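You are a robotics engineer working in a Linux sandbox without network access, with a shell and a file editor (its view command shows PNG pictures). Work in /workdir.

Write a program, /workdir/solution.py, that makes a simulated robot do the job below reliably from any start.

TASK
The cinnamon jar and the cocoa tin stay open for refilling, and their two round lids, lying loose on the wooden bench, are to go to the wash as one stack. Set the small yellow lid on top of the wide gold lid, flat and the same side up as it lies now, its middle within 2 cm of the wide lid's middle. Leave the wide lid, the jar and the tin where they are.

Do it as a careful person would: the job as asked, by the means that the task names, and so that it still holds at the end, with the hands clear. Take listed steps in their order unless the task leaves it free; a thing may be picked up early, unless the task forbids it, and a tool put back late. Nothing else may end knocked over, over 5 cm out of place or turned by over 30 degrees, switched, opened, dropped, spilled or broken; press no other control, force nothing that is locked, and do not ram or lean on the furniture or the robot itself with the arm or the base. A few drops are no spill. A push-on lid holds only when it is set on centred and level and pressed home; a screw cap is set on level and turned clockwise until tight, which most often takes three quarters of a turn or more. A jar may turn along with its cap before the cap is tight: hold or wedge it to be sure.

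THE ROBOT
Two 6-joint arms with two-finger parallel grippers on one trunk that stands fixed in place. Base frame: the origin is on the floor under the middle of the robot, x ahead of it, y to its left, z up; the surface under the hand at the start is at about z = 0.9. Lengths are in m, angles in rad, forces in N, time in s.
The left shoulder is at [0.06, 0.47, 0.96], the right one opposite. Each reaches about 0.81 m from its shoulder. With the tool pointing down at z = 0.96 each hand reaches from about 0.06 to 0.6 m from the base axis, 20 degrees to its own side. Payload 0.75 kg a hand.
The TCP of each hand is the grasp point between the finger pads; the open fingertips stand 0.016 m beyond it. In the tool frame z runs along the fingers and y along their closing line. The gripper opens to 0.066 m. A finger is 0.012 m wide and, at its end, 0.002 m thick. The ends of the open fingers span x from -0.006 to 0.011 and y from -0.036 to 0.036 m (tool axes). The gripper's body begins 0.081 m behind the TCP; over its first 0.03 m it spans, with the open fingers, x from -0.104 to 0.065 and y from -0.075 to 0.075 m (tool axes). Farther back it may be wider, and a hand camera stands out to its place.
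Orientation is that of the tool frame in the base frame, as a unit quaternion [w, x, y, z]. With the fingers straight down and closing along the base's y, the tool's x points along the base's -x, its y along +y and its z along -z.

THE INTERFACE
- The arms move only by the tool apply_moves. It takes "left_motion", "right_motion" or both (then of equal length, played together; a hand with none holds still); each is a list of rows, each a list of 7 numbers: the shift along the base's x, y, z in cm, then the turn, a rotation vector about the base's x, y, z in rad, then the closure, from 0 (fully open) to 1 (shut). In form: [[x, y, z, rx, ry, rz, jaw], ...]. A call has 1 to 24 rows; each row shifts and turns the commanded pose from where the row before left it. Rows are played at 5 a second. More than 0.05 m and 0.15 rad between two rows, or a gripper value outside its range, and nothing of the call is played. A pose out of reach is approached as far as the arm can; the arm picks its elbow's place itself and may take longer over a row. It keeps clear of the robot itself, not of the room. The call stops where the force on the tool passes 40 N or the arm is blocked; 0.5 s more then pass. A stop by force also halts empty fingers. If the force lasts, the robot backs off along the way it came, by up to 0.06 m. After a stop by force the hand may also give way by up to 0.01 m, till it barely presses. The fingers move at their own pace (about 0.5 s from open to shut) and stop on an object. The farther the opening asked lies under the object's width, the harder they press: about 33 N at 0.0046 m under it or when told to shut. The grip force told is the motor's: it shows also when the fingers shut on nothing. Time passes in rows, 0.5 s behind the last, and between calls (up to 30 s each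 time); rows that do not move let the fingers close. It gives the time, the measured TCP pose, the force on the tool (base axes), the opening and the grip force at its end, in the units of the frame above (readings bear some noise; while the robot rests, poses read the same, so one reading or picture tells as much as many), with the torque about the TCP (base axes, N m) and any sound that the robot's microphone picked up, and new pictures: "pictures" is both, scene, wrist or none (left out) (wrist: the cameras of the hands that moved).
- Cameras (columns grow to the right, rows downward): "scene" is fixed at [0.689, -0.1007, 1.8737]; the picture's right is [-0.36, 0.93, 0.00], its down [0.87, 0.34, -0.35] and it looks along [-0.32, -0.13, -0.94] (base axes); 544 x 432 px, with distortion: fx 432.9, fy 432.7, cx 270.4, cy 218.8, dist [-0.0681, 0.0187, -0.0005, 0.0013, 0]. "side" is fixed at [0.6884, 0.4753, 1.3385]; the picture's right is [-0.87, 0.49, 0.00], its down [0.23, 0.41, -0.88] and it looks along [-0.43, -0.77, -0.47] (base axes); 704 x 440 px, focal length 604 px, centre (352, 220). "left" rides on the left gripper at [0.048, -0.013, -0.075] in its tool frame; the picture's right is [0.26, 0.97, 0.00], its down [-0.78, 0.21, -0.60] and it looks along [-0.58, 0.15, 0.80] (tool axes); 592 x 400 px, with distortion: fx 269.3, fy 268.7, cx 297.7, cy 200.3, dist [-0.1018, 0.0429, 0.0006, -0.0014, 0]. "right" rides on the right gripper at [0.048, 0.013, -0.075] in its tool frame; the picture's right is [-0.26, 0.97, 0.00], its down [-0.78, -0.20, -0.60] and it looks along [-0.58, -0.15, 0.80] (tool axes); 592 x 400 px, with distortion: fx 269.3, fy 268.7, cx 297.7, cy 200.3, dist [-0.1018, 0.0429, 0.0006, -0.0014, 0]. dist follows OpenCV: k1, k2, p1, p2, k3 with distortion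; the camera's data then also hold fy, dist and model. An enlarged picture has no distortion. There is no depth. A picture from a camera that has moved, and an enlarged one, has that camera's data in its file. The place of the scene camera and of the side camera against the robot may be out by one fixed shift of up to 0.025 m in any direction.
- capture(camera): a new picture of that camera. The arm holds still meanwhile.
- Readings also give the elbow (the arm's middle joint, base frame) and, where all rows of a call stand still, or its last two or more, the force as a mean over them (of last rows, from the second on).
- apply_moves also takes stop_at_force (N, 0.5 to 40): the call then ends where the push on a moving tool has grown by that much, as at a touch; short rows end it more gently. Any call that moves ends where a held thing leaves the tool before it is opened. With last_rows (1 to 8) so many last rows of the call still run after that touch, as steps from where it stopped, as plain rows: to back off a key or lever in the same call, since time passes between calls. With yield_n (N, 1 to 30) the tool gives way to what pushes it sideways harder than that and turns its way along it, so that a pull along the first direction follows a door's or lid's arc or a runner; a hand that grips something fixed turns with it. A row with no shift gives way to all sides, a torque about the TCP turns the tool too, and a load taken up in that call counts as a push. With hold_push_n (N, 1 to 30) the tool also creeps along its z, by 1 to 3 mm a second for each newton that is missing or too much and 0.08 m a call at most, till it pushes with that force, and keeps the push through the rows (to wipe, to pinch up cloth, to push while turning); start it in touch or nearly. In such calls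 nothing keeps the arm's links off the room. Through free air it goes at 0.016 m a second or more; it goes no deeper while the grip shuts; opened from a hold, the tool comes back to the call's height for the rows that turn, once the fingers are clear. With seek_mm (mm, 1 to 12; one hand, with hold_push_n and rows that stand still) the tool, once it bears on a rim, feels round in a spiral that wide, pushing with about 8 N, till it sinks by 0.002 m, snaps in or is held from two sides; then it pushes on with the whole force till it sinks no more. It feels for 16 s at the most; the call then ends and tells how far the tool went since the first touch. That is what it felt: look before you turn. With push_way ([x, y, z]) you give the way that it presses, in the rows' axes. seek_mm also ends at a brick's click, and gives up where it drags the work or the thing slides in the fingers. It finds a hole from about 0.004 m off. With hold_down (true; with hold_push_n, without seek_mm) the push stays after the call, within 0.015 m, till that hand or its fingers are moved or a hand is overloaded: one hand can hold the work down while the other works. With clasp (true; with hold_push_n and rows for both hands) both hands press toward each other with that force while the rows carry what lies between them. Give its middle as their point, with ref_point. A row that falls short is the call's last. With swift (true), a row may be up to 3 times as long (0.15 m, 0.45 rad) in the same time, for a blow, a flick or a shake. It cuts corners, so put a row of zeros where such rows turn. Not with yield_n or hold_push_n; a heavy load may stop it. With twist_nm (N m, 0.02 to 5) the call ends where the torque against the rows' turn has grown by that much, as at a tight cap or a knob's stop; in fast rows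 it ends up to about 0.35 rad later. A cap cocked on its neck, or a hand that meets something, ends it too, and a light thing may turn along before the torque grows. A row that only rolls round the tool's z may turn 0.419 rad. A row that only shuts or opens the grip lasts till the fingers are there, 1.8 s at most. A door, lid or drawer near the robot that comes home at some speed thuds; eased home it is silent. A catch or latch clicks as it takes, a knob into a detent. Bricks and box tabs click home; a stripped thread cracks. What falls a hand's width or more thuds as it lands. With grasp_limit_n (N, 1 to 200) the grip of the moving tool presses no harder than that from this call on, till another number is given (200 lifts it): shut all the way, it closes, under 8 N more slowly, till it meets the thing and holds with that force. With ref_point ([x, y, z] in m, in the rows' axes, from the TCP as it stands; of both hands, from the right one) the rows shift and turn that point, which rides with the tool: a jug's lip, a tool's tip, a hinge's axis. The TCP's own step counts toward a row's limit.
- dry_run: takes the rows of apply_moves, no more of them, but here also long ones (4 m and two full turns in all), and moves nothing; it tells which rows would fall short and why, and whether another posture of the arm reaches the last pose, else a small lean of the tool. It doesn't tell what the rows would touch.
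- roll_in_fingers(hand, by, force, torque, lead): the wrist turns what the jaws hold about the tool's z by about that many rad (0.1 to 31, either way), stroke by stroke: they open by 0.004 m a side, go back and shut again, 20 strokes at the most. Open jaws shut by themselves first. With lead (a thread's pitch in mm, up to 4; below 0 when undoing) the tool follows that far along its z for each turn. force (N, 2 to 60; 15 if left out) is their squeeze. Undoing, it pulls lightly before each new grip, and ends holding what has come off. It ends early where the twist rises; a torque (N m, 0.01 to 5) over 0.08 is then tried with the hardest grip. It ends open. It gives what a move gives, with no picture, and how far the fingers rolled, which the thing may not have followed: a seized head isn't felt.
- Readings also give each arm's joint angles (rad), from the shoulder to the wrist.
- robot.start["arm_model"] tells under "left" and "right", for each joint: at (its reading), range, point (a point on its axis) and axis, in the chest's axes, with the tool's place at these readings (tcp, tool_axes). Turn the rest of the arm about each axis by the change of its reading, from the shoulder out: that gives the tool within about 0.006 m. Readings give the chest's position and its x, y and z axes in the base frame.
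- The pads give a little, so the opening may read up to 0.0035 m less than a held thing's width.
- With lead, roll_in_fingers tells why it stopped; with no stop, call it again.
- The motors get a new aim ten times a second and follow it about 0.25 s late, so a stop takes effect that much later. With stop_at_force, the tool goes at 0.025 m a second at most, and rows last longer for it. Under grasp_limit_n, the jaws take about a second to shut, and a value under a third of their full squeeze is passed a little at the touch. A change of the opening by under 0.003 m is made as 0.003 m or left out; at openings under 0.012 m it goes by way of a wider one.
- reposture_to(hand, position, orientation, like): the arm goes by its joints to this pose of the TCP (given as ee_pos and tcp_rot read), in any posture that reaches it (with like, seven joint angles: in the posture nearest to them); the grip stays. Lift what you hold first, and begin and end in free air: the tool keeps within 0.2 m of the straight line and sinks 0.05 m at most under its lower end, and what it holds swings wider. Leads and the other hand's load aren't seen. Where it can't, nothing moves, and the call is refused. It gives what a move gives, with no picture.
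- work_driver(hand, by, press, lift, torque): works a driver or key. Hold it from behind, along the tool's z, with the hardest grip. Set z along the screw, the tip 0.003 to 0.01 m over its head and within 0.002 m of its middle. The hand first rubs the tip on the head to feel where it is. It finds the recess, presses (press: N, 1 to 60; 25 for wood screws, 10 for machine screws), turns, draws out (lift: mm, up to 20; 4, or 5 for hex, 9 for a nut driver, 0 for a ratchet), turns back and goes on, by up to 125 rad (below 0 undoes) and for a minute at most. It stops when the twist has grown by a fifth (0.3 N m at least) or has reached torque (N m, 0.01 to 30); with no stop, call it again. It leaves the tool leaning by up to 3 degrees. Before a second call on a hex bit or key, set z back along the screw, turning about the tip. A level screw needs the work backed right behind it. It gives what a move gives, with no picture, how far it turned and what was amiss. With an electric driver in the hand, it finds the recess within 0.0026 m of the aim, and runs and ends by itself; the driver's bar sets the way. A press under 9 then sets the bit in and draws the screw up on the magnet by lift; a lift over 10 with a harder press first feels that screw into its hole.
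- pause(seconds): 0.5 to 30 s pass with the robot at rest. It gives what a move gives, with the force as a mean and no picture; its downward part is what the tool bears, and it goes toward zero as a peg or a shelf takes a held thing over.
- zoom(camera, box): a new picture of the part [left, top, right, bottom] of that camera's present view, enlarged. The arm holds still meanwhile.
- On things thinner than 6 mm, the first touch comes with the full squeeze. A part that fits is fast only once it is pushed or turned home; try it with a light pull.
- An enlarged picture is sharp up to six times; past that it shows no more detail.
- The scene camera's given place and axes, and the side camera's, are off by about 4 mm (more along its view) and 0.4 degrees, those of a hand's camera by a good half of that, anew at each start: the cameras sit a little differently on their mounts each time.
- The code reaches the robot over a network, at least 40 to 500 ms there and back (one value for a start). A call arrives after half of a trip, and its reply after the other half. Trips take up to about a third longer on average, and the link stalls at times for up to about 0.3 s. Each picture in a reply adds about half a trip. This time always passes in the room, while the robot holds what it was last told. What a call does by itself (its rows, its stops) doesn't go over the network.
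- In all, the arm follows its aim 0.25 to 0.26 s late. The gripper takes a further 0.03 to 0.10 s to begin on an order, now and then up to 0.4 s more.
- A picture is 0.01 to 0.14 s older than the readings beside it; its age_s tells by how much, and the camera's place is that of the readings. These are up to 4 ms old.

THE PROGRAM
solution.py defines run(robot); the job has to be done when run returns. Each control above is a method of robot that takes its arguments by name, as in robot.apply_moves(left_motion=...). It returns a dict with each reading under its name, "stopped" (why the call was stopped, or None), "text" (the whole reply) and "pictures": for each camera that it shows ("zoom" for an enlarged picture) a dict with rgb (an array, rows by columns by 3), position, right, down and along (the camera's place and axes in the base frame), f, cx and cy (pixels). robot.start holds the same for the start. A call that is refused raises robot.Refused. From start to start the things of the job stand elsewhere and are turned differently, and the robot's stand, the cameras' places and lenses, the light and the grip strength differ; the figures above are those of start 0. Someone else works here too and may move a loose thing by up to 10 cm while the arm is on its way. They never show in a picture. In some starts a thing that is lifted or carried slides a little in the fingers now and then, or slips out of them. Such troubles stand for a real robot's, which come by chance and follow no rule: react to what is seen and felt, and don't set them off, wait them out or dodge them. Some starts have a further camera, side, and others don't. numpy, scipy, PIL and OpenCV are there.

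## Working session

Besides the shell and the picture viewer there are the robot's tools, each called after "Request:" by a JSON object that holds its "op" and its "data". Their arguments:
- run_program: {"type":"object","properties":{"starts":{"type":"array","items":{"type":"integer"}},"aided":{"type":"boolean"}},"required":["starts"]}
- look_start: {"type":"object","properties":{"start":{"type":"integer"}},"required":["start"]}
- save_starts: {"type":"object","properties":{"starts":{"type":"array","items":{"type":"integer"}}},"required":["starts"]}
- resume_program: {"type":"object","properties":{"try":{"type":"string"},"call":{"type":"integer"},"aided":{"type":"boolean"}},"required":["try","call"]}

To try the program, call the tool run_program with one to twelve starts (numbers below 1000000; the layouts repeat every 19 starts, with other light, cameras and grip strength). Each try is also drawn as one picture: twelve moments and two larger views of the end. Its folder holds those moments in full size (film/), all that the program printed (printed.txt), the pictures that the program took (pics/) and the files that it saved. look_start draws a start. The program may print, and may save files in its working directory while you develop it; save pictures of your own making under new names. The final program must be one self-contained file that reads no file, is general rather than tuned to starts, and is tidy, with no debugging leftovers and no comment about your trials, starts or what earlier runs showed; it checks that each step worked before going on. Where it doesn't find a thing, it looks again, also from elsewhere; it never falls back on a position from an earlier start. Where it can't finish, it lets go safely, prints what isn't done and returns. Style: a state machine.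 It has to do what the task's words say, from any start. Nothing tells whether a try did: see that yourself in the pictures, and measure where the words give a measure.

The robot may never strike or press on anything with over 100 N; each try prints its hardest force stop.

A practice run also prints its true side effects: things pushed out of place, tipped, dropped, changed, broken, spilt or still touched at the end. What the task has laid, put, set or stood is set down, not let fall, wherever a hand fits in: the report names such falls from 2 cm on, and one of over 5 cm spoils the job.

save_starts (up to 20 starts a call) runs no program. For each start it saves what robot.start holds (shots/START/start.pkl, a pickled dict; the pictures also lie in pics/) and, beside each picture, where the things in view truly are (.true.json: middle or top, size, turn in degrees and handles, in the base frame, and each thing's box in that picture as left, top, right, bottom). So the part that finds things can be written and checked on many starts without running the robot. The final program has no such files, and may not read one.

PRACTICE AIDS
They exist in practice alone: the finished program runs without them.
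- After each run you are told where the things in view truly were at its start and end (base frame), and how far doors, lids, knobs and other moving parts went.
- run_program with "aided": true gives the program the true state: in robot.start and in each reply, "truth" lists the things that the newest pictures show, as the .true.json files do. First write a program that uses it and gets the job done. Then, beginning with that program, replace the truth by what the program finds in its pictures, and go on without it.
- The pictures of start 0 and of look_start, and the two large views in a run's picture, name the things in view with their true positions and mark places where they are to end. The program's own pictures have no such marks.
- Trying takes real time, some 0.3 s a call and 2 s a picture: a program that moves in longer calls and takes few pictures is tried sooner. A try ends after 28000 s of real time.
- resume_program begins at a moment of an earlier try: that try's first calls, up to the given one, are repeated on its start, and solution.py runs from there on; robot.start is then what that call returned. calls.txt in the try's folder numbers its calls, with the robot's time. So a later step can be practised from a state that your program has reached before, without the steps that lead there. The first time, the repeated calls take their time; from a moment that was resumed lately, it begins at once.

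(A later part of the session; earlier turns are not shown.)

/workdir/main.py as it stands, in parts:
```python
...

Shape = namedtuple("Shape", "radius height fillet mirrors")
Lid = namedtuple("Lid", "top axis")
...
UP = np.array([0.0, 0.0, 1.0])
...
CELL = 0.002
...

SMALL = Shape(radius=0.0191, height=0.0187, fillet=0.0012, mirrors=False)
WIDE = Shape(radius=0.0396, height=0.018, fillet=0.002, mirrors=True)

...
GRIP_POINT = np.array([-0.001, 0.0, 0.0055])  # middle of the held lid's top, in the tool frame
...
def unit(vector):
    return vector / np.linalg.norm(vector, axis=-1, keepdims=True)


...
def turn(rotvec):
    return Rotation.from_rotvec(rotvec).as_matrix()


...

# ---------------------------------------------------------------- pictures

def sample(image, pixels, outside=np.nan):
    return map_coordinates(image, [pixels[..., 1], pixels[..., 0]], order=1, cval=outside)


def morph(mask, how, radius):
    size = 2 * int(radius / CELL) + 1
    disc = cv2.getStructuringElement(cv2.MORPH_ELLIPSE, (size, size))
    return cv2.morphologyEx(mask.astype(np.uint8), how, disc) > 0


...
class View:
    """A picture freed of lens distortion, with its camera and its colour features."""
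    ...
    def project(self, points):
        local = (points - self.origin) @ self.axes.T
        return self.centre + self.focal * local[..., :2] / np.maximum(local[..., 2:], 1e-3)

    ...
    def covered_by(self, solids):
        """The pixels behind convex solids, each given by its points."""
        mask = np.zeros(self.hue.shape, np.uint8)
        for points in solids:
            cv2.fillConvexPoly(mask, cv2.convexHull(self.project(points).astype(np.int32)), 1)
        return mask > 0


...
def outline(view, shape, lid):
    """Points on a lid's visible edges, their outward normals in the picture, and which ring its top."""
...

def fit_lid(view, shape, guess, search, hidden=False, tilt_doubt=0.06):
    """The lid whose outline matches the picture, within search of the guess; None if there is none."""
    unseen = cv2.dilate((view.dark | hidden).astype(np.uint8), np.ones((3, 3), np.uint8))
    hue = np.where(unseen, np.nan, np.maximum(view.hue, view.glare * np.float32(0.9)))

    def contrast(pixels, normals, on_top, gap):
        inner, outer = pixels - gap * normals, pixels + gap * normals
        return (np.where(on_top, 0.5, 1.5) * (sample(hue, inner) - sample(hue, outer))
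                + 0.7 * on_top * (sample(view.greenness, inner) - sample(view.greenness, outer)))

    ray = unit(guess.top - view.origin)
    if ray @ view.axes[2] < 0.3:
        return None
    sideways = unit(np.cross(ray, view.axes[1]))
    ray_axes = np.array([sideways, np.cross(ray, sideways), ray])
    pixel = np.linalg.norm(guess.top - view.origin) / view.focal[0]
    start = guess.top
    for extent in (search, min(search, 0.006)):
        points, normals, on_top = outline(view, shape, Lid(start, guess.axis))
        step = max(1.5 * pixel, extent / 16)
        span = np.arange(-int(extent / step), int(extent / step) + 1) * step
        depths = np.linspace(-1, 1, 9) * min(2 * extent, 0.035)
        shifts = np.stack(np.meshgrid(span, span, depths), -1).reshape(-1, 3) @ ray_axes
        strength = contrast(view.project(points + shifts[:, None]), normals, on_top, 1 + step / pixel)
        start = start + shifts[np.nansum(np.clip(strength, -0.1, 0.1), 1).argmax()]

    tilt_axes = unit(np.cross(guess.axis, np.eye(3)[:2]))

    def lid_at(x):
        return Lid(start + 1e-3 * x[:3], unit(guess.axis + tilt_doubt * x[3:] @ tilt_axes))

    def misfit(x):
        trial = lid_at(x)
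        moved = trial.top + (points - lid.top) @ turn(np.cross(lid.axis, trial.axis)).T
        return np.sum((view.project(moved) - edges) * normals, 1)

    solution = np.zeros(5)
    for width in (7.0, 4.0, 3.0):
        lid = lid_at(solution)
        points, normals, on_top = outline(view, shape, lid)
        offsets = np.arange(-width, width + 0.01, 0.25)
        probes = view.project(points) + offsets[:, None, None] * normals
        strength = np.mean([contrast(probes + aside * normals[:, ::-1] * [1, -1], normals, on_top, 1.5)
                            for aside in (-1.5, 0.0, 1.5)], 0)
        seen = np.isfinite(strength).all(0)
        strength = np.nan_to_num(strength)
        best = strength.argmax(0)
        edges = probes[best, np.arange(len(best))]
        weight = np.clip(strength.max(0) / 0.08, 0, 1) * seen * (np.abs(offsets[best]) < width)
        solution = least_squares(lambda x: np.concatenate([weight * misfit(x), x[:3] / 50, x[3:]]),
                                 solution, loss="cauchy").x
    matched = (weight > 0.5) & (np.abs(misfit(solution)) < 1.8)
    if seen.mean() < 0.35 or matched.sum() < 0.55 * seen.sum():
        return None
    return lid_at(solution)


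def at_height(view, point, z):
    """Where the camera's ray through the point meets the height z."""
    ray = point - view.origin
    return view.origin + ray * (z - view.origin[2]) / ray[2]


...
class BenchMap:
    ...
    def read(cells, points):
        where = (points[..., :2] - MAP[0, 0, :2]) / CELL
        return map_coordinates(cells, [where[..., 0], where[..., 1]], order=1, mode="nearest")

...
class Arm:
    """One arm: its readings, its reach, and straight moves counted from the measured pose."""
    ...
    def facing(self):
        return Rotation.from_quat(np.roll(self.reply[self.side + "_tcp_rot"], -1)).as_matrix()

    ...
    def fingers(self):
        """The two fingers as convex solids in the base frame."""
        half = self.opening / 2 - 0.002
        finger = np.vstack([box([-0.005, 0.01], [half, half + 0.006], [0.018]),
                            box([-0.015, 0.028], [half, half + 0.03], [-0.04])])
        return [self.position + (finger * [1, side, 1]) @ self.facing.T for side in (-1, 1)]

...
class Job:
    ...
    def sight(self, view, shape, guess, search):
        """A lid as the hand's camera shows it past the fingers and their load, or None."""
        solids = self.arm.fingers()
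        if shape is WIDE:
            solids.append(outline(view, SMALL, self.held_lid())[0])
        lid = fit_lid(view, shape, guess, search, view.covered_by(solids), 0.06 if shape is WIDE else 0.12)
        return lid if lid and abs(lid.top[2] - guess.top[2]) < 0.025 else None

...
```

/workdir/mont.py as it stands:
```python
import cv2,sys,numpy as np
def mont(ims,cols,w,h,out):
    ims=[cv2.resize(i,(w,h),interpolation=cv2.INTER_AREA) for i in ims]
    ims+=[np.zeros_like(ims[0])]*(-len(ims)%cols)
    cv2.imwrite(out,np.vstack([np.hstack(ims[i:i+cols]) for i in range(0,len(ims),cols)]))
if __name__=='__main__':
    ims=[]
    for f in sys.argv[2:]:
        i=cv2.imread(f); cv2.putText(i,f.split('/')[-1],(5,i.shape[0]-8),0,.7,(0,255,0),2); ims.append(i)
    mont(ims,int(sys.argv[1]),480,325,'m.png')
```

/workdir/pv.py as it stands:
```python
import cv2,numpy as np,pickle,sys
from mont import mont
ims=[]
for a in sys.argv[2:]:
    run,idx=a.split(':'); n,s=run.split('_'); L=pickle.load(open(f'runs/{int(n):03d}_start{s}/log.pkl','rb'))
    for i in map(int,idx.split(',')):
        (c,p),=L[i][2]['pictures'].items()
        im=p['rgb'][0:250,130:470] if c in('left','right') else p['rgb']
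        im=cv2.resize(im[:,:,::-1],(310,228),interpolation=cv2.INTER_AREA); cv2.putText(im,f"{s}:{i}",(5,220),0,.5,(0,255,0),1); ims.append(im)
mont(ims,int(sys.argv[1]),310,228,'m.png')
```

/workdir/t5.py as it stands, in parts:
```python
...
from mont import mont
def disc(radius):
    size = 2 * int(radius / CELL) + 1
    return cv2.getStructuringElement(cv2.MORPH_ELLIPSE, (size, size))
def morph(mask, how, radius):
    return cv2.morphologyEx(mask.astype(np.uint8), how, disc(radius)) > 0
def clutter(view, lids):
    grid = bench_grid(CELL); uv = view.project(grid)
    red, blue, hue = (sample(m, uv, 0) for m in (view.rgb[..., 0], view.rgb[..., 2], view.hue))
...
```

```bash
cd /workdir && python3 pv.py 4 6_15:19,27,32,34,36,44 6_13:29 6_17:30,34 && grep -n "fit@\|ontop\|^[A-Z]" runs/006_start17/out.txt | head -60 | cut -c1-150
```

```text
1:SURVEY
8:   fit@8 W seen 1.00 sup 0.95 top [0.5901 0.0809 0.8966] d [ -3.9   6.9 -21.4] ax [ 1.5 -2.5]
9:   ontop@8 0.36 [20.6 -6.   0. ]
10:   fit@9 S seen 1.00 sup 0.89 top [ 0.5129 -0.0945  0.9107] d [-1.1  3.5 -8. ] ax [-1.6  3.4]
12:PLAN
14:REACH
18:   fit@14 S seen 0.85 sup 0.89 top [ 0.506  -0.0882  0.9063] d [ -8.9   7.8 -12.4] ax [ 0.9 -4. ]
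19:PLAN
21:REACH
23:   fit@17 S seen 1.00 sup 0.90 top [ 0.5028 -0.0855  0.9087] d [-3.2  2.7  2.4] ax [ 0.9 -4.2]
24:ALIGN
26:   fit@19 S seen 1.00 sup 0.93 top [ 0.5041 -0.0862  0.9101] d [ 1.3 -0.7  1.4] ax [ 1.5 -3.7]
28:   fit@21 S seen 1.00 sup 0.86 top [ 0.5036 -0.0861  0.9113] d [-0.5  0.1  1.3] ax [ 2.3 -4.1]
30:   fit@23 S seen 1.00 sup 0.75 top [ 0.5045 -0.0863  0.9116] d [ 0.9 -0.1  0.2] ax [ 2.2 -3.6]
32:   fit@25 S seen 1.00 sup 0.70 top [ 0.5036 -0.0862  0.9121] d [-0.8  0.1  0.5] ax [ 1.7 -4.6]
33:GRIP
36:LIFT
39:CARRY
41:   fit@30 S seen 0.61 sup 0.56 top [0.5883 0.0855 0.9549] d [19.8 -8.3 -1.4] ax [ 4.9 -5.1]
42:   fit@30 W seen 1.00 sup 0.68 top [0.5829 0.0831 0.909 ] d [ 0.2 -0.6 -2.4] ax [ 1.5 -0. ]
44:LOWER
46:   fit@32 W seen 0.58 sup 1.00 top [0.5819 0.0836 0.911 ] d [-1.1  0.5  2. ] ax [ 0.3 -1.4]
48:   fit@34 W seen 0.47 sup 1.00 top [0.5822 0.0837 0.911 ] d [0.4 0.1 0. ] ax [-0.  -1.4]
50:   fit@36 W seen 0.43 sup 1.00 top [0.583  0.0834 0.91  ] d [ 0.8 -0.2 -1. ] ax [ 1.1 -2.7]
52:RELEASE
54:WITHDRAW
57:SURVEY
61:   fit@44 W seen 1.00 sup 0.82 top [0.5899 0.0811 0.896 ] d [ -2.1   7.1 -22. ] ax [ 0.9 -2.7]
62:   ontop@44 0.81 [-19.3   7.3   0. ]
64:PLAN
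66:REACH
70:   fit@49 S seen 1.00 sup 0.48 top [0.5391 0.0953 0.956 ] d [-24.3   4.4  25.9] ax [-13.   -8.6]
71:SURVEY
75:   fit@54 W seen 1.00 sup 0.82 top [0.5898 0.0812 0.8956] d [ -2.2   7.2 -22.4] ax [ 1.1 -2.7]
76:   ontop@54 0.80 [-18.6   8.    0. ]
78:PLAN
80:REACH
84:   fit@59 S seen 1.00 sup 0.43 top [0.5391 0.0973 0.9593] d [-25.1   5.6  29.2] ax [-9.1 -7.9]
85:SURVEY
89:   fit@64 W seen 1.00 sup 0.83 top [0.5899 0.081  0.8961] d [ -2.1   7.  -21.9] ax [ 0.9 -2.5]
90:   ontop@64 0.79 [-17.9   7.3   0. ]
92:PLAN
94:REACH
98:   fit@69 S seen 1.00 sup 0.42 top [0.5394 0.0968 0.9579] d [-25.4   5.9  27.9] ax [-10.7  -9.4]
99:SURVEY
103:   fit@74 W seen 1.00 sup 0.80 top [0.5899 0.0811 0.896 ] d [ -2.1   7.1 -22. ] ax [ 0.8 -2.6]
104:   ontop@74 0.80 [-17.9   7.3   0. ]
106:PLAN
108:REACH
112:   fit@79 S seen 1.00 sup 0.36 top [0.5394 0.0986 0.9585] d [-25.4   7.6  28.4] ax [-8.  -3.7]
113:SURVEY
117:   fit@84 W seen 1.00 sup 0.83 top [0.59   0.081  0.8962] d [ -2.    7.  -21.8] ax [ 1.1 -2.5]
118:   ontop@84 0.81 [-19.3   7.3   0. ]
120:PLAN
122:REACH
126:   fit@89 S seen 1.00 sup 0.42 top [0.538  0.097  0.9579] d [-25.4   6.   27.8] ax [-13.2  -8.1]
127:SURVEY
131:   fit@94 W seen 1.00 sup 0.83 top [0.5899 0.0811 0.896 ] d [ -2.1   7.1 -22. ] ax [ 1.  -2.5]
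132:   ontop@94 0.82 [-17.9   7.3   0. ]
134:PLAN
```

View /workdir/m.png

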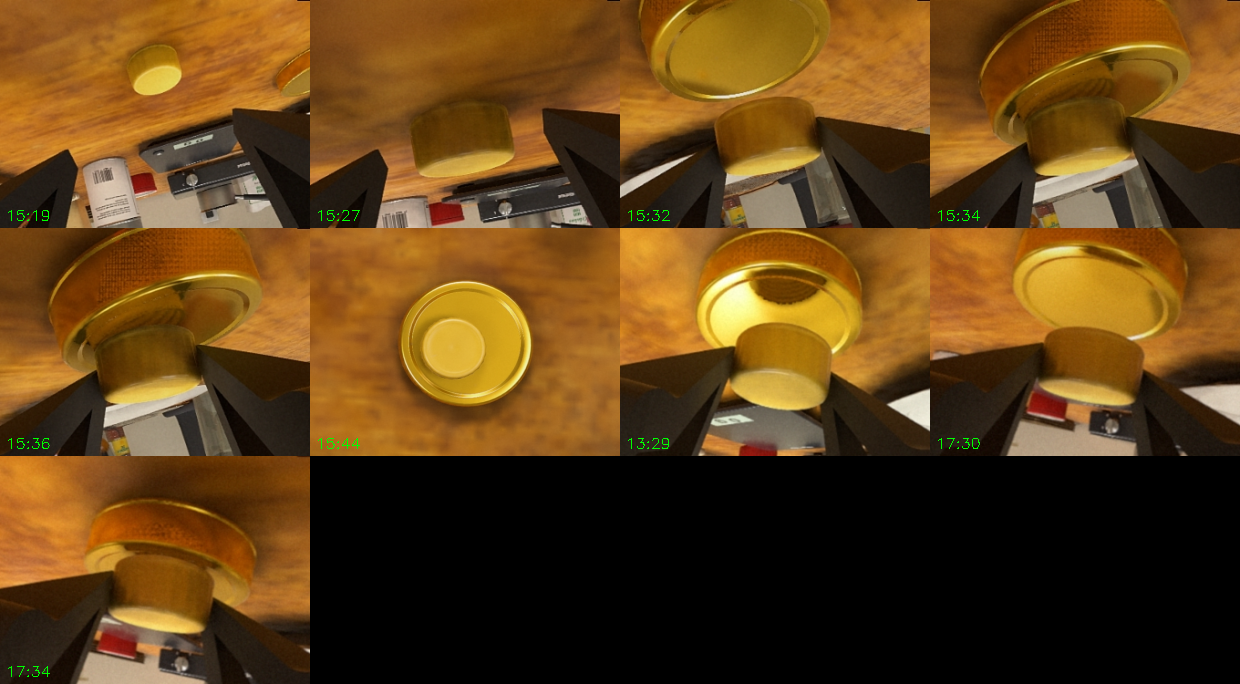

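```bash
cd /workdir && cat > t8.py <<'EOF'
import main as S, pickle, numpy as np, cv2, sys, re
from main import *
from mont import mont
ims=[]
for a in sys.argv[1:]:
    run,idx=a.split(':'); n,s=run.split('_'); d=f'runs/{int(n):03d}_start{s}/'; L=pickle.load(open(d+'log.pkl','rb')); txt=open(d+'out.txt').read()
    for i in map(int,idx.split(',')):
        (c,p),=L[i][2]['pictures'].items(); v=View(p)
        im=cv2.resize(v.rgb[:,:,::-1].astype(np.uint8),None,fx=3,fy=3,interpolation=cv2.INTER_CUBIC)
        for m in re.finditer(rf'fit@{i} (\w) .*? top \[(.*?)\].*?ax \[(.*?)\]',txt):
            top=np.array(m[2].split(),float); ax=np.radians(np.array(m[3].split(),float)); ax=unit(np.r_[ax,1])
            for q in v.project(outline(v,WIDE if m[1]=='W' else SMALL,Lid(top,ax))[0]): cv2.circle(im,(int(q[0]*3+1),int(q[1]*3+1)),2,(255,0,0) if m[1]=='W' else (0,0,255),-1)
        im=im[0:660,450:1350] if c in('left','right') else im
        im=np.ascontiguousarray(im); cv2.putText(im,f'{s}:{i}',(5,im.shape[0]-10),0,1,(0,255,0),2); ims.append(im)
mont(ims,min(3,len(ims)),480,352,'m.png')
EOF
python3 t8.py 6_15:32,34 6_13:29 6_17:30,32 6_2:30; grep -h "W seen" runs/006_start{1,2,13,5042}/out.txt | head -30 | cut -c1-130
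```

```text
   fit@8 W seen 1.00 sup 1.00 top [0.5415 0.0355 0.9111] d [ 1.5  1.5 -6.9] ax [-2.7  1.8]
   fit@29 W seen 0.58 sup 0.97 top [0.5328 0.0209 0.9142] d [-3.3  0.7  1.4] ax [ 2.5 -0.5]
   fit@31 W seen 0.58 sup 0.80 top [0.5333 0.021  0.9142] d [ 0.5  0.1 -0.1] ax [ 2.4 -0.4]
   fit@33 W seen 0.50 sup 0.77 top [0.534  0.0212 0.914 ] d [ 0.7  0.1 -0.1] ax [ 1.6 -0.6]
   fit@41 W seen 1.00 sup 0.98 top [0.5412 0.0354 0.912 ] d [ 1.2  1.4 -6. ] ax [-2.4  2.2]
   fit@8 W seen 1.00 sup 1.00 top [0.5171 0.0885 0.9149] d [ 1.1  0.5 -3.1] ax [-0.9  0.2]
   fit@29 W seen 0.58 sup 0.77 top [0.5222 0.0774 0.9186] d [-4.  -6.7 -5.4] ax [-0.9  2.4]
   fit@31 W seen 0.63 sup 0.87 top [0.5229 0.0779 0.9186] d [ 0.7  0.4 -0. ] ax [-1.4  2.3]
   fit@33 W seen 0.60 sup 0.81 top [0.5232 0.0779 0.9188] d [0.3 0.1 0.2] ax [-2.5  1.9]
   fit@35 W seen 0.53 sup 0.84 top [0.5252 0.0772 0.9188] d [ 1.9 -0.7  0. ] ax [-2.2  2.3]
   fit@43 W seen 1.00 sup 1.00 top [0.5188 0.0871 0.916 ] d [ 0.8 -0.9 -2. ] ax [-0.7  0.1]
   fit@8 W seen 1.00 sup 0.93 top [0.543  0.0919 0.9007] d [  1.    5.9 -17.3] ax [-0.2 -1.9]
   fit@29 W seen 0.67 sup 0.70 top [0.5383 0.0883 0.9054] d [-0.   0.2 -8.3] ax [ 5.5 -0.3]
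   fit@31 W seen 0.53 sup 1.00 top [0.5362 0.09   0.913 ] d [-2.1  1.7  7.6] ax [3.1 2.8]
   fit@33 W seen 0.52 sup 0.94 top [0.5383 0.0887 0.9134] d [ 2.  -1.4  0.4] ax [3.9 2.6]
   fit@41 W seen 1.00 sup 0.90 top [0.5435 0.0882 0.8993] d [  1.5   6.2 -18.7] ax [-0.1 -2.4]
   fit@8 W seen 1.00 sup 0.92 top [0.5947 0.067  0.9008] d [  2.7   5.  -17.2] ax [-0.8 -1.7]
   fit@30 W seen 0.83 sup 0.70 top [0.582  0.0737 0.9073] d [ 2.8  0.9 -1.7] ax [-0.3 -1.8]
   fit@32 W seen 0.58 sup 0.83 top [0.5796 0.0723 0.9091] d [-2.4 -1.4  1.8] ax [-1.9 -3. ]
   fit@34 W seen 0.53 sup 0.94 top [0.5784 0.0722 0.9095] d [-1.1 -0.1  0.4] ax [-2.3 -4. ]
   fit@36 W seen 0.48 sup 0.90 top [0.5792 0.0722 0.9101] d [ 0.8 -0.   0.6] ax [-3.  -3.6]
   fit@44 W seen 1.00 sup 0.82 top [0.5943 0.0662 0.904 ] d [  2.3   4.2 -14. ] ax [-0.1 -1.1]
   fit@54 W seen 1.00 sup 0.80 top [0.5945 0.0666 0.9025] d [  2.5   4.6 -15.5] ax [-0.6 -1.5]
   fit@64 W seen 1.00 sup 0.82 top [0.5945 0.0667 0.9021] d [  2.5   2.7 -15.9] ax [-0.5 -1.5]
   fit@74 W seen 1.00 sup 0.83 top [0.5945 0.0666 0.9025] d [  2.5   2.6 -15.5] ax [-0.4 -1.5]
   fit@84 W seen 1.00 sup 0.82 top [0.5945 0.0665 0.9026] d [  2.5   2.5 -15.4] ax [-0.4 -1.5]
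   fit@97 W seen 1.00 sup 0.80 top [0.5945 0.0666 0.9024] d [  2.5   4.6 -15.6] ax [-0.5 -1.5]
   fit@107 W seen 1.00 sup 0.80 top [0.5946 0.0669 0.9013] d [  2.6   4.9 -16.7] ax [-0.5 -1.7]
   fit@117 W seen 1.00 sup 0.82 top [0.5942 0.0661 0.9045] d [  2.2   4.1 -13.5] ax [-0.2 -0.9]
   fit@127 W seen 1.00 sup 0.82 top [0.5942 0.066  0.9047] d [  2.2   4.  -13.3] ax [-0.2 -1. ]Traceback (most recent call last):
  File "/workdir/t8.py", line 8, in <module>
    (c,p),=L[i][2]['pictures'].items(); v=View(p)
    ^^^^^^
ValueError: not enough values to unpack (expected 1, got 0)
```

View /workdir/m.png

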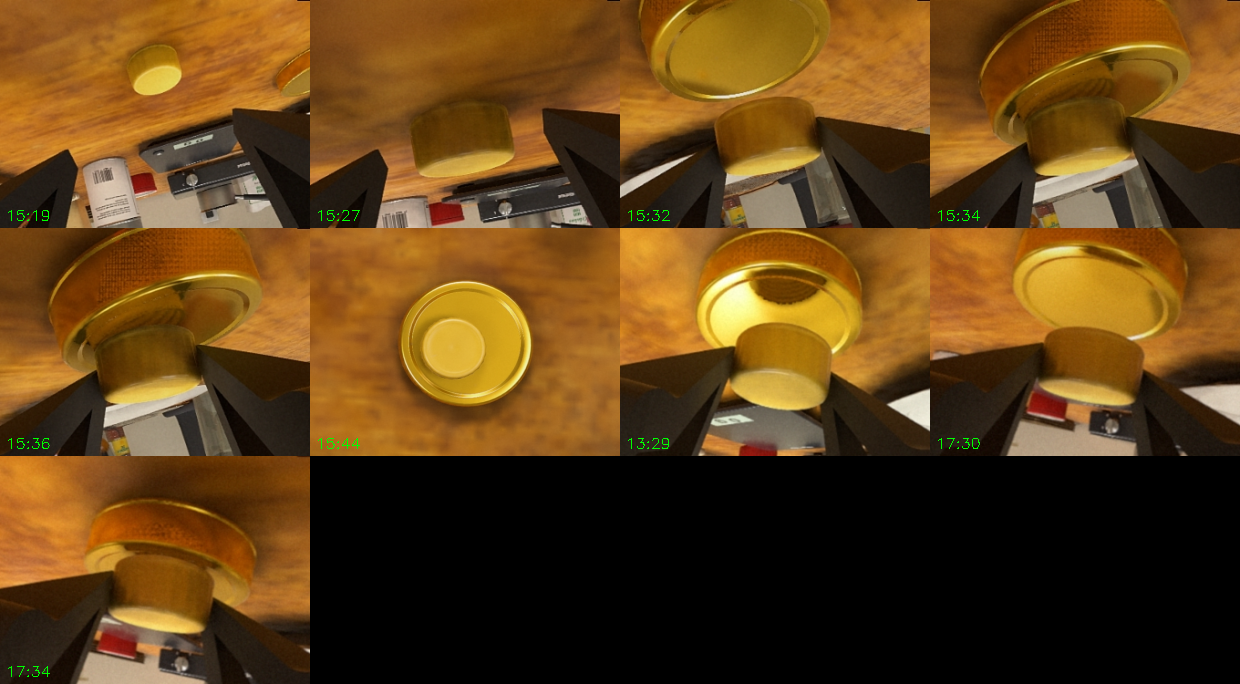

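```bash
cd /workdir && python3 t8.py 6_15:32,34 6_13:29 6_17:30,32 6_5042:30
```

```text
(no output)
```

View /workdir/m.png

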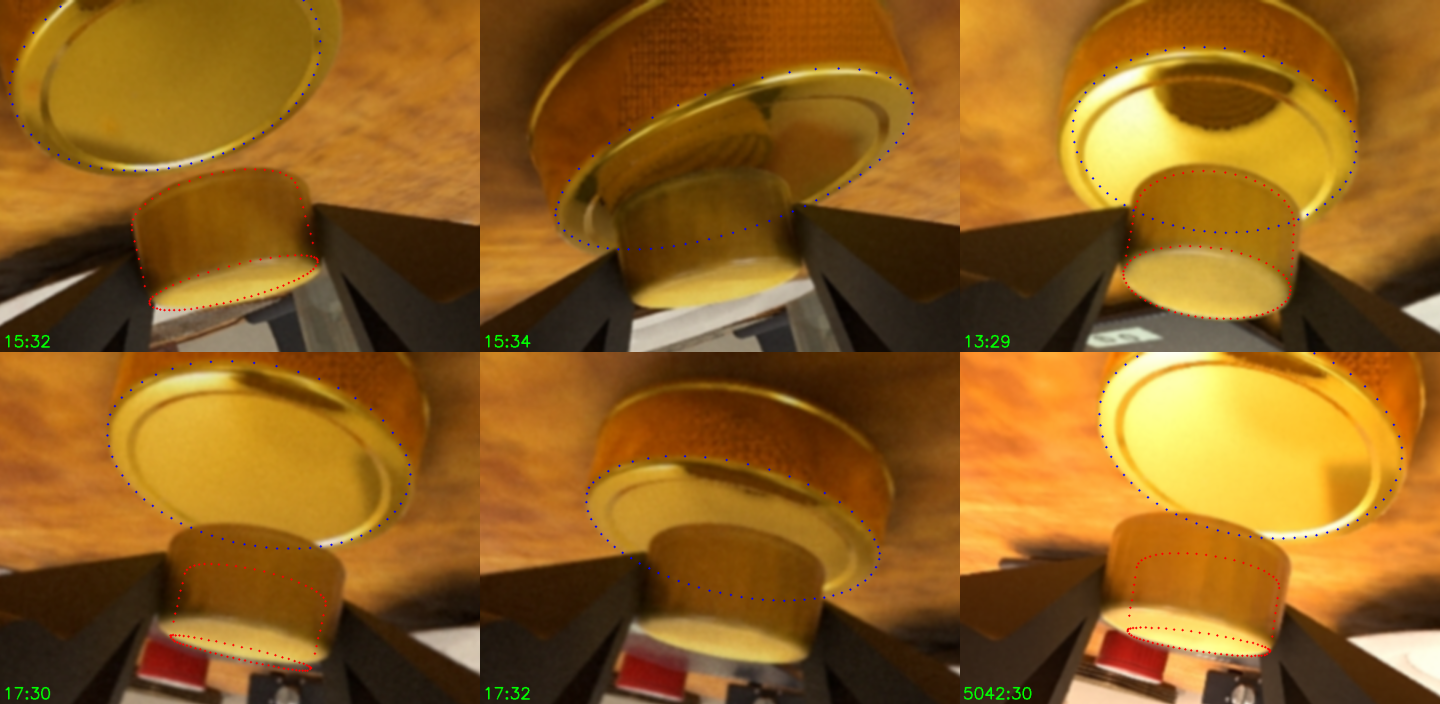

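```bash
cd /workdir && cat > t9.py <<'EOF'
# robustness of the wrist wide-lid fit under perturbed guesses
import main as S, pickle, numpy as np, cv2, sys, re, glob, time
from main import *
from multiprocessing import Pool
class Rb: pass
def job(d):
    rng=np.random.default_rng(0); out=[]
    L=pickle.load(open(d+'/log.pkl','rb')); txt=open(d+'/out.txt').read()
    r=Rb(); r.start=L[0][2]
    h=re.search(r' held \[(.*?)\]',txt)
    if not h: return []
    held=np.array(h[1].split(),float)/1000
    for m in re.finditer(r'fit@(\d+) W .*? top \[(.*?)\].*?ax \[(.*?)\]',txt):
        i=int(m[1]); (c,p),=L[i][2]['pictures'].items()
        if c not in('left','right'): continue
        v=View(p); a=Arm(r,c); a.reply=[l[2] for l in L[:i] if l[0]=='apply_moves'][-1]
        hid=v.covered_by(a.fingers()+[outline(v,SMALL,Lid(a.position+a.facing@held,UP))[0]])
        top=np.array(m[2].split(),float); res=[]; t=time.time()
        for k in range(8):
            l=fit_lid(v,WIDE,Lid(top+rng.uniform(-.015,.015,3),UP),0.03,hid)
            if l: res.append((l.top-top)*1000)
        res=np.array(res).reshape(-1,3)
        out.append(f'{d[5:]}:{i} n{len(res)} med {np.median(res,0).round(1)} spread {np.ptp(res,axis=0).round(1) if len(res) else 0} {(time.time()-t)/8:.2f}s')
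    return out
if __name__=='__main__':
    for o in Pool(4).map(job,sorted(glob.glob(sys.argv[1]))):
        for l in o: print(l)
EOF
nproc; python3 t9.py 'runs/006*'
python3 - <<'EOF'
s=open('/workdir/main.py').read()
a=s.index("def fit_lid("); b=s.index("def at_height(")
new='''def fit_lid(view, shape, guess, search, hidden=False, tilt_doubt=0.06):
    """The lid whose outline matches the picture, within search of the guess; None if there is none."""
    ray = unit(guess.top - view.origin)
    if ray @ view.axes[2] < 0.3:
        return None
    sideways = unit(np.cross(ray, view.axes[1]))
    ray_axes = np.array([sideways, np.cross(ray, sideways), ray])
    tilt_axes = unit(np.cross(guess.axis, np.eye(3)[:2]))
    pixel = np.linalg.norm(guess.top - view.origin) / view.focal[0]

    # Closing wipes out the groove in the wide lid's top, which would pass for its edge.
    hue, greenness = (cv2.morphologyEx(image, cv2.MORPH_CLOSE, disc(shape.groove / pixel))
                      for image in (np.maximum(view.hue, view.glare * np.float32(0.9)), view.greenness))
    hue[cv2.dilate((view.dark | hidden).astype(np.uint8), np.ones((3, 3), np.uint8)) > 0] = np.nan

    def contrast(pixels, normals, on_top, gap):
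        inner, outer = pixels - gap * normals, pixels + gap * normals
        return (np.where(on_top, 0.5, 1.5) * (sample(hue, inner) - sample(hue, outer))
                + 0.7 * on_top * (sample(greenness, inner) - sample(greenness, outer)))

    def lid_at(x):
        return Lid(guess.top + 1e-3 * x[:3], unit(guess.axis + tilt_doubt * x[3:] @ tilt_axes))

    def scan(x, extent):
        """The best place on a grid of that extent."""
        points, normals, on_top = outline(view, shape, lid_at(x))
        step = max(1.5 * pixel, extent / 16)
        span = np.arange(-int(extent / step), int(extent / step) + 1) * step
        depths = np.linspace(-1, 1, 11) * min(2 * extent, 0.035)
        shifts = np.stack(np.meshgrid(span, span, depths), -1).reshape(-1, 3) @ ray_axes
        strength = contrast(view.project(points + shifts[:, None]), normals, on_top, 1 + step / pixel)
        return x + [*1e3 * shifts[np.nansum(np.clip(strength, -0.1, 0.1), 1).argmax()], 0, 0]

    def snap(x, width):
        """Draw the outline to edges within width pixels; also tells which points are seen and which match."""
        lid = lid_at(x)
        points, normals, on_top = outline(view, shape, lid)
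        offsets = np.arange(-width, width + 0.01, 0.25)
        probes = view.project(points) + offsets[:, None, None] * normals
        strength = np.mean([contrast(probes + aside * normals[:, ::-1] * [1, -1], normals, on_top, 1.5)
                            for aside in (-1.5, 0.0, 1.5)], 0)
        seen = np.isfinite(strength).all(0)
        strength = np.nan_to_num(strength)
        best = strength.argmax(0)
        edges = probes[best, np.arange(len(best))]
        weight = np.clip(strength.max(0) / 0.08, 0, 1) * seen * (np.abs(offsets[best]) < width)

        def misfit(trial):
            top, axis = lid_at(trial)
            moved = top + (points - lid.top) @ turn(np.cross(lid.axis, axis)).T
            return np.sum((view.project(moved) - edges) * normals, 1)

        x = least_squares(lambda t: np.concatenate([weight * misfit(t), (t - x)[:3] / 50, t[3:]]), x, loss="cauchy").x
        return x, seen, (weight > 0.5) & (np.abs(misfit(x)) < 1.8)

    solution = scan(np.zeros(5), search)
    for _ in range(2):
        solution = scan(solution, min(search, 0.006))
        for width in (7.0, 4.0, 3.0):
            solution, seen, matched = snap(solution, width)
    if seen.mean() < 0.35 or matched.sum() < 0.55 * seen.sum():
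        return None
    return lid_at(solution)


'''
s=s[:a]+new+s[b:]
s=s.replace('"radius height fillet mirrors"','"radius height fillet groove mirrors"').replace("fillet=0.0012, mirrors","fillet=0.0012, groove=0.0, mirrors").replace("fillet=0.002, mirrors","fillet=0.002, groove=0.0016, mirrors")
s=s.replace('''def morph(mask, how, radius):
    size = 2 * int(radius / CELL) + 1
    disc = cv2.getStructuringElement(cv2.MORPH_ELLIPSE, (size, size))
    return cv2.morphologyEx(mask.astype(np.uint8), how, disc) > 0
''','''def disc(radius):
    return cv2.getStructuringElement(cv2.MORPH_ELLIPSE, (2 * int(radius) + 1,) * 2)


def morph(mask, how, radius):
    return cv2.morphologyEx(mask.astype(np.uint8), how, disc(radius / CELL)) > 0
''')
open('/workdir/main.py','w').write(s)
EOF
echo; python3 t9.py 'runs/006*'
```

```text
2
006_start1:29 n8 med [-0. -0.  0.] spread [0. 0. 0.] 0.24s
006_start1:31 n8 med [0. 0. 0.] spread [0. 0. 0.] 0.24s
006_start1:33 n8 med [-0. -0.  0.] spread [0.1 0.1 0.2] 0.28s
006_start13:29 n8 med [ 1.9 -0.1  0.5] spread [0.4 0.1 0.3] 0.26s
006_start13:31 n8 med [ 5.4 -0.8 -6.1] spread [0.3 0.  0.3] 0.25s
006_start13:33 n8 med [ 0.6 -0.1 -1.6] spread [6.4 0.7 6.8] 0.22s
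006_start15:32 n8 med [-0.  -0.1  0.1] spread [0.2 0.1 0.1] 0.24s
006_start15:34 n8 med [ 1.3  7.7 -4.3] spread [0.5 2.3 1.6] 0.27s
006_start15:36 n8 med [ 2.8 15.1 -9.2] spread [1.5 7.6 4.9] 0.28s
006_start17:30 n8 med [-1.   1.2  1.9] spread [0.1 0.  0. ] 0.21s
006_start17:32 n8 med [-0. -0. -0.] spread [0. 0. 0.] 0.24s
006_start17:34 n8 med [ 0.  -0.1  0.1] spread [0.  0.  0.1] 0.24s
006_start17:36 n8 med [0. 0. 0.] spread [0.  0.  0.1] 0.25s
006_start2:29 n8 med [0.  0.  0.1] spread [0.1 0.1 0.2] 0.22s
006_start2:31 n8 med [ 0.  -0.1 -0. ] spread [0.1 0.1 0.1] 0.11s
006_start2:33 n8 med [ 0.  0. -0.] spread [0.  0.  0.1] 0.11s
006_start2:35 n8 med [-0.1 -0.   0. ] spread [0.1 0.  0.1] 0.11s
006_start5042:30 n8 med [-0.  -0.  -0.1] spread [26.7 18.  23.3] 0.12s
006_start5042:32 n8 med [ 3.7 -4.7 -5.4] spread [ 7.7  9.7 10.1] 0.11s
006_start5042:34 n8 med [-0.  -0.  -0.1] spread [0.2 0.1 0.1] 0.11s
006_start5042:36 n8 med [ 0.1 -0.1 -0.2] spread [1.5 1.5 2.1] 0.11s

006_start1:29 n8 med [ 0.   0.1 -0.1] spread [0.1 0.  0.1] 0.36s
006_start1:31 n8 med [ 0.1  0.1 -0.1] spread [0.1 0.  0. ] 0.41s
006_start1:33 n8 med [0.  0.1 0. ] spread [0.  0.1 0.1] 0.39s
006_start13:29 n8 med [-3.6  0.8  7.5] spread [5.3 0.9 6.9] 0.35s
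006_start13:31 n8 med [ 0.3 -0.1 -0.4] spread [0.1 0.  0.3] 0.39s
006_start13:33 n8 med [ 0.2 -0.2 -0.1] spread [0.1 0.1 0.1] 0.48s
006_start15:32 n8 med [-7.1 -3.7  4.6] spread [6.3 3.2 3.9] 0.33s
006_start15:34 n8 med [-0.1  0.3 -0.5] spread [0.1 0.1 0.1] 0.41s
006_start15:36 n8 med [ 0.3  1.7 -1.7] spread [0.1 0.2 0.2] 0.45s
006_start17:30 n8 med [-0.9  1.1  1.8] spread [0.1 0.  0.1] 0.36s
006_start17:32 n8 med [ 0.3 -0.2 -0.1] spread [0.1 0.  0. ] 0.36s
006_start17:34 n8 med [ 0.2 -0.2 -0. ] spread [0.2 0.1 0.1] 0.27s
006_start17:36 n8 med [ 0.3 -0.1  0.1] spread [0.2 0.  0.3] 0.32s
006_start2:29 n8 med [ 0.1  0.  -0.2] spread [0.1 0.2 0.1] 0.24s
006_start2:31 n8 med [ 0.1 -0.1 -0.1] spread [0.1 0.  0.1] 0.18s
006_start2:33 n8 med [ 0.1  0.  -0.2] spread [0.2 0.  0.1] 0.19s
006_start2:35 n8 med [ 0.1  0.  -0.1] spread [0.1 0.  0.2] 0.19s
006_start5042:30 n7 med [-0.2  0.2  0.2] spread [19.7 10.6 14.6] 0.23s
006_start5042:32 n8 med [ 0.4 -0.6 -1.1] spread [0.9 0.9 2. ] 0.18s
006_start5042:34 n8 med [ 0.1 -0.1 -0.2] spread [0.5 0.2 0.1] 0.17s
006_start5042:36 n8 med [ 0.3 -0.2 -0.1] spread [0.1 0.1 0.1] 0.18s
```

```bash
cd /workdir && python3 - <<'EOF'
s=open('/workdir/main.py').read()
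s=s.replace('''    def scan(x, extent):
        """The best place on a grid of that extent."""''','''    def scan(x, extent):
        """The best place on a grid of that extent across the line of sight."""''')
s=s.replace("        depths = np.linspace(-1, 1, 11) * min(2 * extent, 0.035)\n","        depths = np.linspace(-0.01, 0.01, 7)\n")
s=s.replace('''    solution = scan(np.zeros(5), search)
    for _ in range(2):
        solution = scan(solution, min(search, 0.006))
        for width in (7.0, 4.0, 3.0):
            solution, seen, matched = snap(solution, width)
''','''    def refine(depth):
        x = scan(np.array([*1e3 * depth * ray, 0, 0]), search)
        for _ in range(2):
            x = scan(x, 0.005)
            for width in (7.0, 4.0, 3.0):
                x, seen, matched = snap(x, width)
        return x, seen, matched

    fits = map(refine, (0.0, -0.02, 0.02) if search > 0.015 else (-0.008, 0.008))
    solution, seen, matched = max(fits, key=lambda fit: fit[2].sum() - 0.5 * fit[1].sum())
''')
open('/workdir/main.py','w').write(s)
EOF
python3 t9.py 'runs/006*'
```

```text
006_start1:29 n8 med [ 0.   0.1 -0.1] spread [0.  0.1 0.1] 0.69s
006_start1:31 n8 med [ 0.1  0.1 -0.1] spread [0.1 0.  0.1] 0.62s
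006_start1:33 n8 med [ 0.   0.1 -0. ] spread [0.1 0.1 0. ] 0.67s
006_start13:29 n8 med [-3.6  0.8  7.5] spread [1.4 0.1 0.1] 0.74s
006_start13:31 n8 med [ 0.3 -0.1 -0.5] spread [0.1 0.  0.3] 0.72s
006_start13:33 n8 med [ 0.2 -0.3 -0.1] spread [0.1 0.1 0.1] 0.89s
006_start15:32 n8 med [-7.1 -3.7  4.6] spread [0.1 0.1 0.1] 0.52s
006_start15:34 n8 med [-0.1  0.3 -0.5] spread [0.1 0.2 0.4] 0.83s
006_start15:36 n8 med [ 0.3  1.7 -1.7] spread [0.3 1.6 1.6] 0.82s
006_start17:30 n8 med [-0.9  1.1  1.8] spread [0.1 0.  0.1] 0.73s
006_start17:32 n8 med [ 0.3 -0.2 -0.1] spread [0.1 0.  0. ] 0.72s
006_start17:34 n8 med [ 0.2 -0.1 -0. ] spread [0.2 0.1 0.1] 0.75s
006_start17:36 n8 med [ 0.3 -0.1  0.2] spread [0.2 0.  0.3] 0.57s
006_start2:29 n8 med [ 0.1  0.1 -0.2] spread [0.1 0.1 0.2] 0.62s
006_start2:31 n8 med [ 0.1 -0.1 -0.1] spread [0.1 0.1 0.1] 0.41s
006_start2:33 n8 med [ 0.1  0.  -0.2] spread [0.1 0.  0.1] 0.37s
006_start2:35 n8 med [ 0.1  0.  -0.1] spread [0.1 0.  0.2] 0.37s
006_start5042:30 n8 med [-0.3  0.2  0.3] spread [15.8  7.   9.7] 0.56s
006_start5042:32 n8 med [ 0.1 -0.1 -0.2] spread [0.2 0.  0.1] 0.39s
006_start5042:34 n8 med [ 0.2 -0.1 -0.2] spread [0.3 0.1 0.1] 0.35s
006_start5042:36 n8 med [ 0.3 -0.2 -0.1] spread [0.1 0.1 0.1] 0.36s
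```

```bash
cd /workdir && cat > t10.py <<'EOF'
import pickle, numpy as np, cv2, sys, re
src=open('main.py').read().replace("    if seen.mean() <","    print(seen.mean().round(2),(matched.sum()/seen.sum()).round(2),end=' ')\n    if seen.mean() <")
exec(src)
from mont import mont
class Rb: pass
d='runs/006_start5042'; i=30
L=pickle.load(open(d+'/log.pkl','rb')); r=Rb(); r.start=L[0][2]
(c,p),=L[i][2]['pictures'].items(); v=View(p); a=Arm(r,c); a.reply=L[i-1][2]
hid=v.covered_by(a.fingers()+[outline(v,SMALL,Lid(a.position+a.facing@GRIP_POINT,UP))[0]])
top=np.array([0.582,0.0737,0.9073]); rng=np.random.default_rng(0); im=v.rgb[:,:,::-1].astype(np.uint8).copy()
for k in range(14):
    e=rng.uniform(-.015,.015,3); l=fit_lid(v,WIDE,Lid(top+e,UP),0.03,hid)
    print((e*1000).round(), (e@unit(top-v.origin)*1000).round(), l and ((l.top-top)*1000).round(1))
    if l and np.linalg.norm(l.top-top)>.003:
        for q in v.project(outline(v,WIDE,l)[0]): cv2.circle(im,(int(q[0]),int(q[1])),1,(255,0,0),-1)
g=lambda x:np.dstack([np.clip(x*230,0,255).astype(np.uint8)]*3)
mont([im,g(np.maximum(v.hue,v.glare*.9)*~hid),g(v.greenness)],3,480,324,'m.png')
EOF
python3 t10.py
```

```text
0.83 0.88 [  4.  -7. -14.] 13.0 [15.6 -6.8 -9.5]
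0.67 0.78 [-15.   9.  12.] -21.0 [-0.3  0.2  0.3]
0.67 0.78 [3. 7. 1.] -1.0 [-0.3  0.2  0.3]
0.83 0.9 [ 13.   9. -15.] 14.0 [15.6 -6.8 -9.5]
0.67 0.8 [ 11. -14.   7.] 10.0 [-0.3  0.3  0.4]
0.67 0.8 [-10.  11.   1.] -12.0 [-0.1  0.1  0.1]
0.67 0.78 [ -6.  -2. -14.] 4.0 [-0.3  0.2  0.3]
0.67 0.78 [-11.   5.   4.] -13.0 [-0.3  0.2  0.3]
0.67 0.8 [ 3. -3. 15.] -4.0 [-0.1  0.1  0.1]
0.67 0.8 [14.  6.  5.] 6.0 [-0.3  0.2  0.3]
0.67 0.78 [  6.  -3. -11.] 11.0 [-0.3  0.2  0.3]
0.67 0.78 [ 7.  1. -6.] 8.0 [-0.3  0.2  0.3]
0.67 0.78 [-0. 12. 13.] -12.0 [-0.2  0.2  0.2]
0.67 0.78 [-4.  2. -5.] -1.0 [-0.3  0.2  0.2]
```

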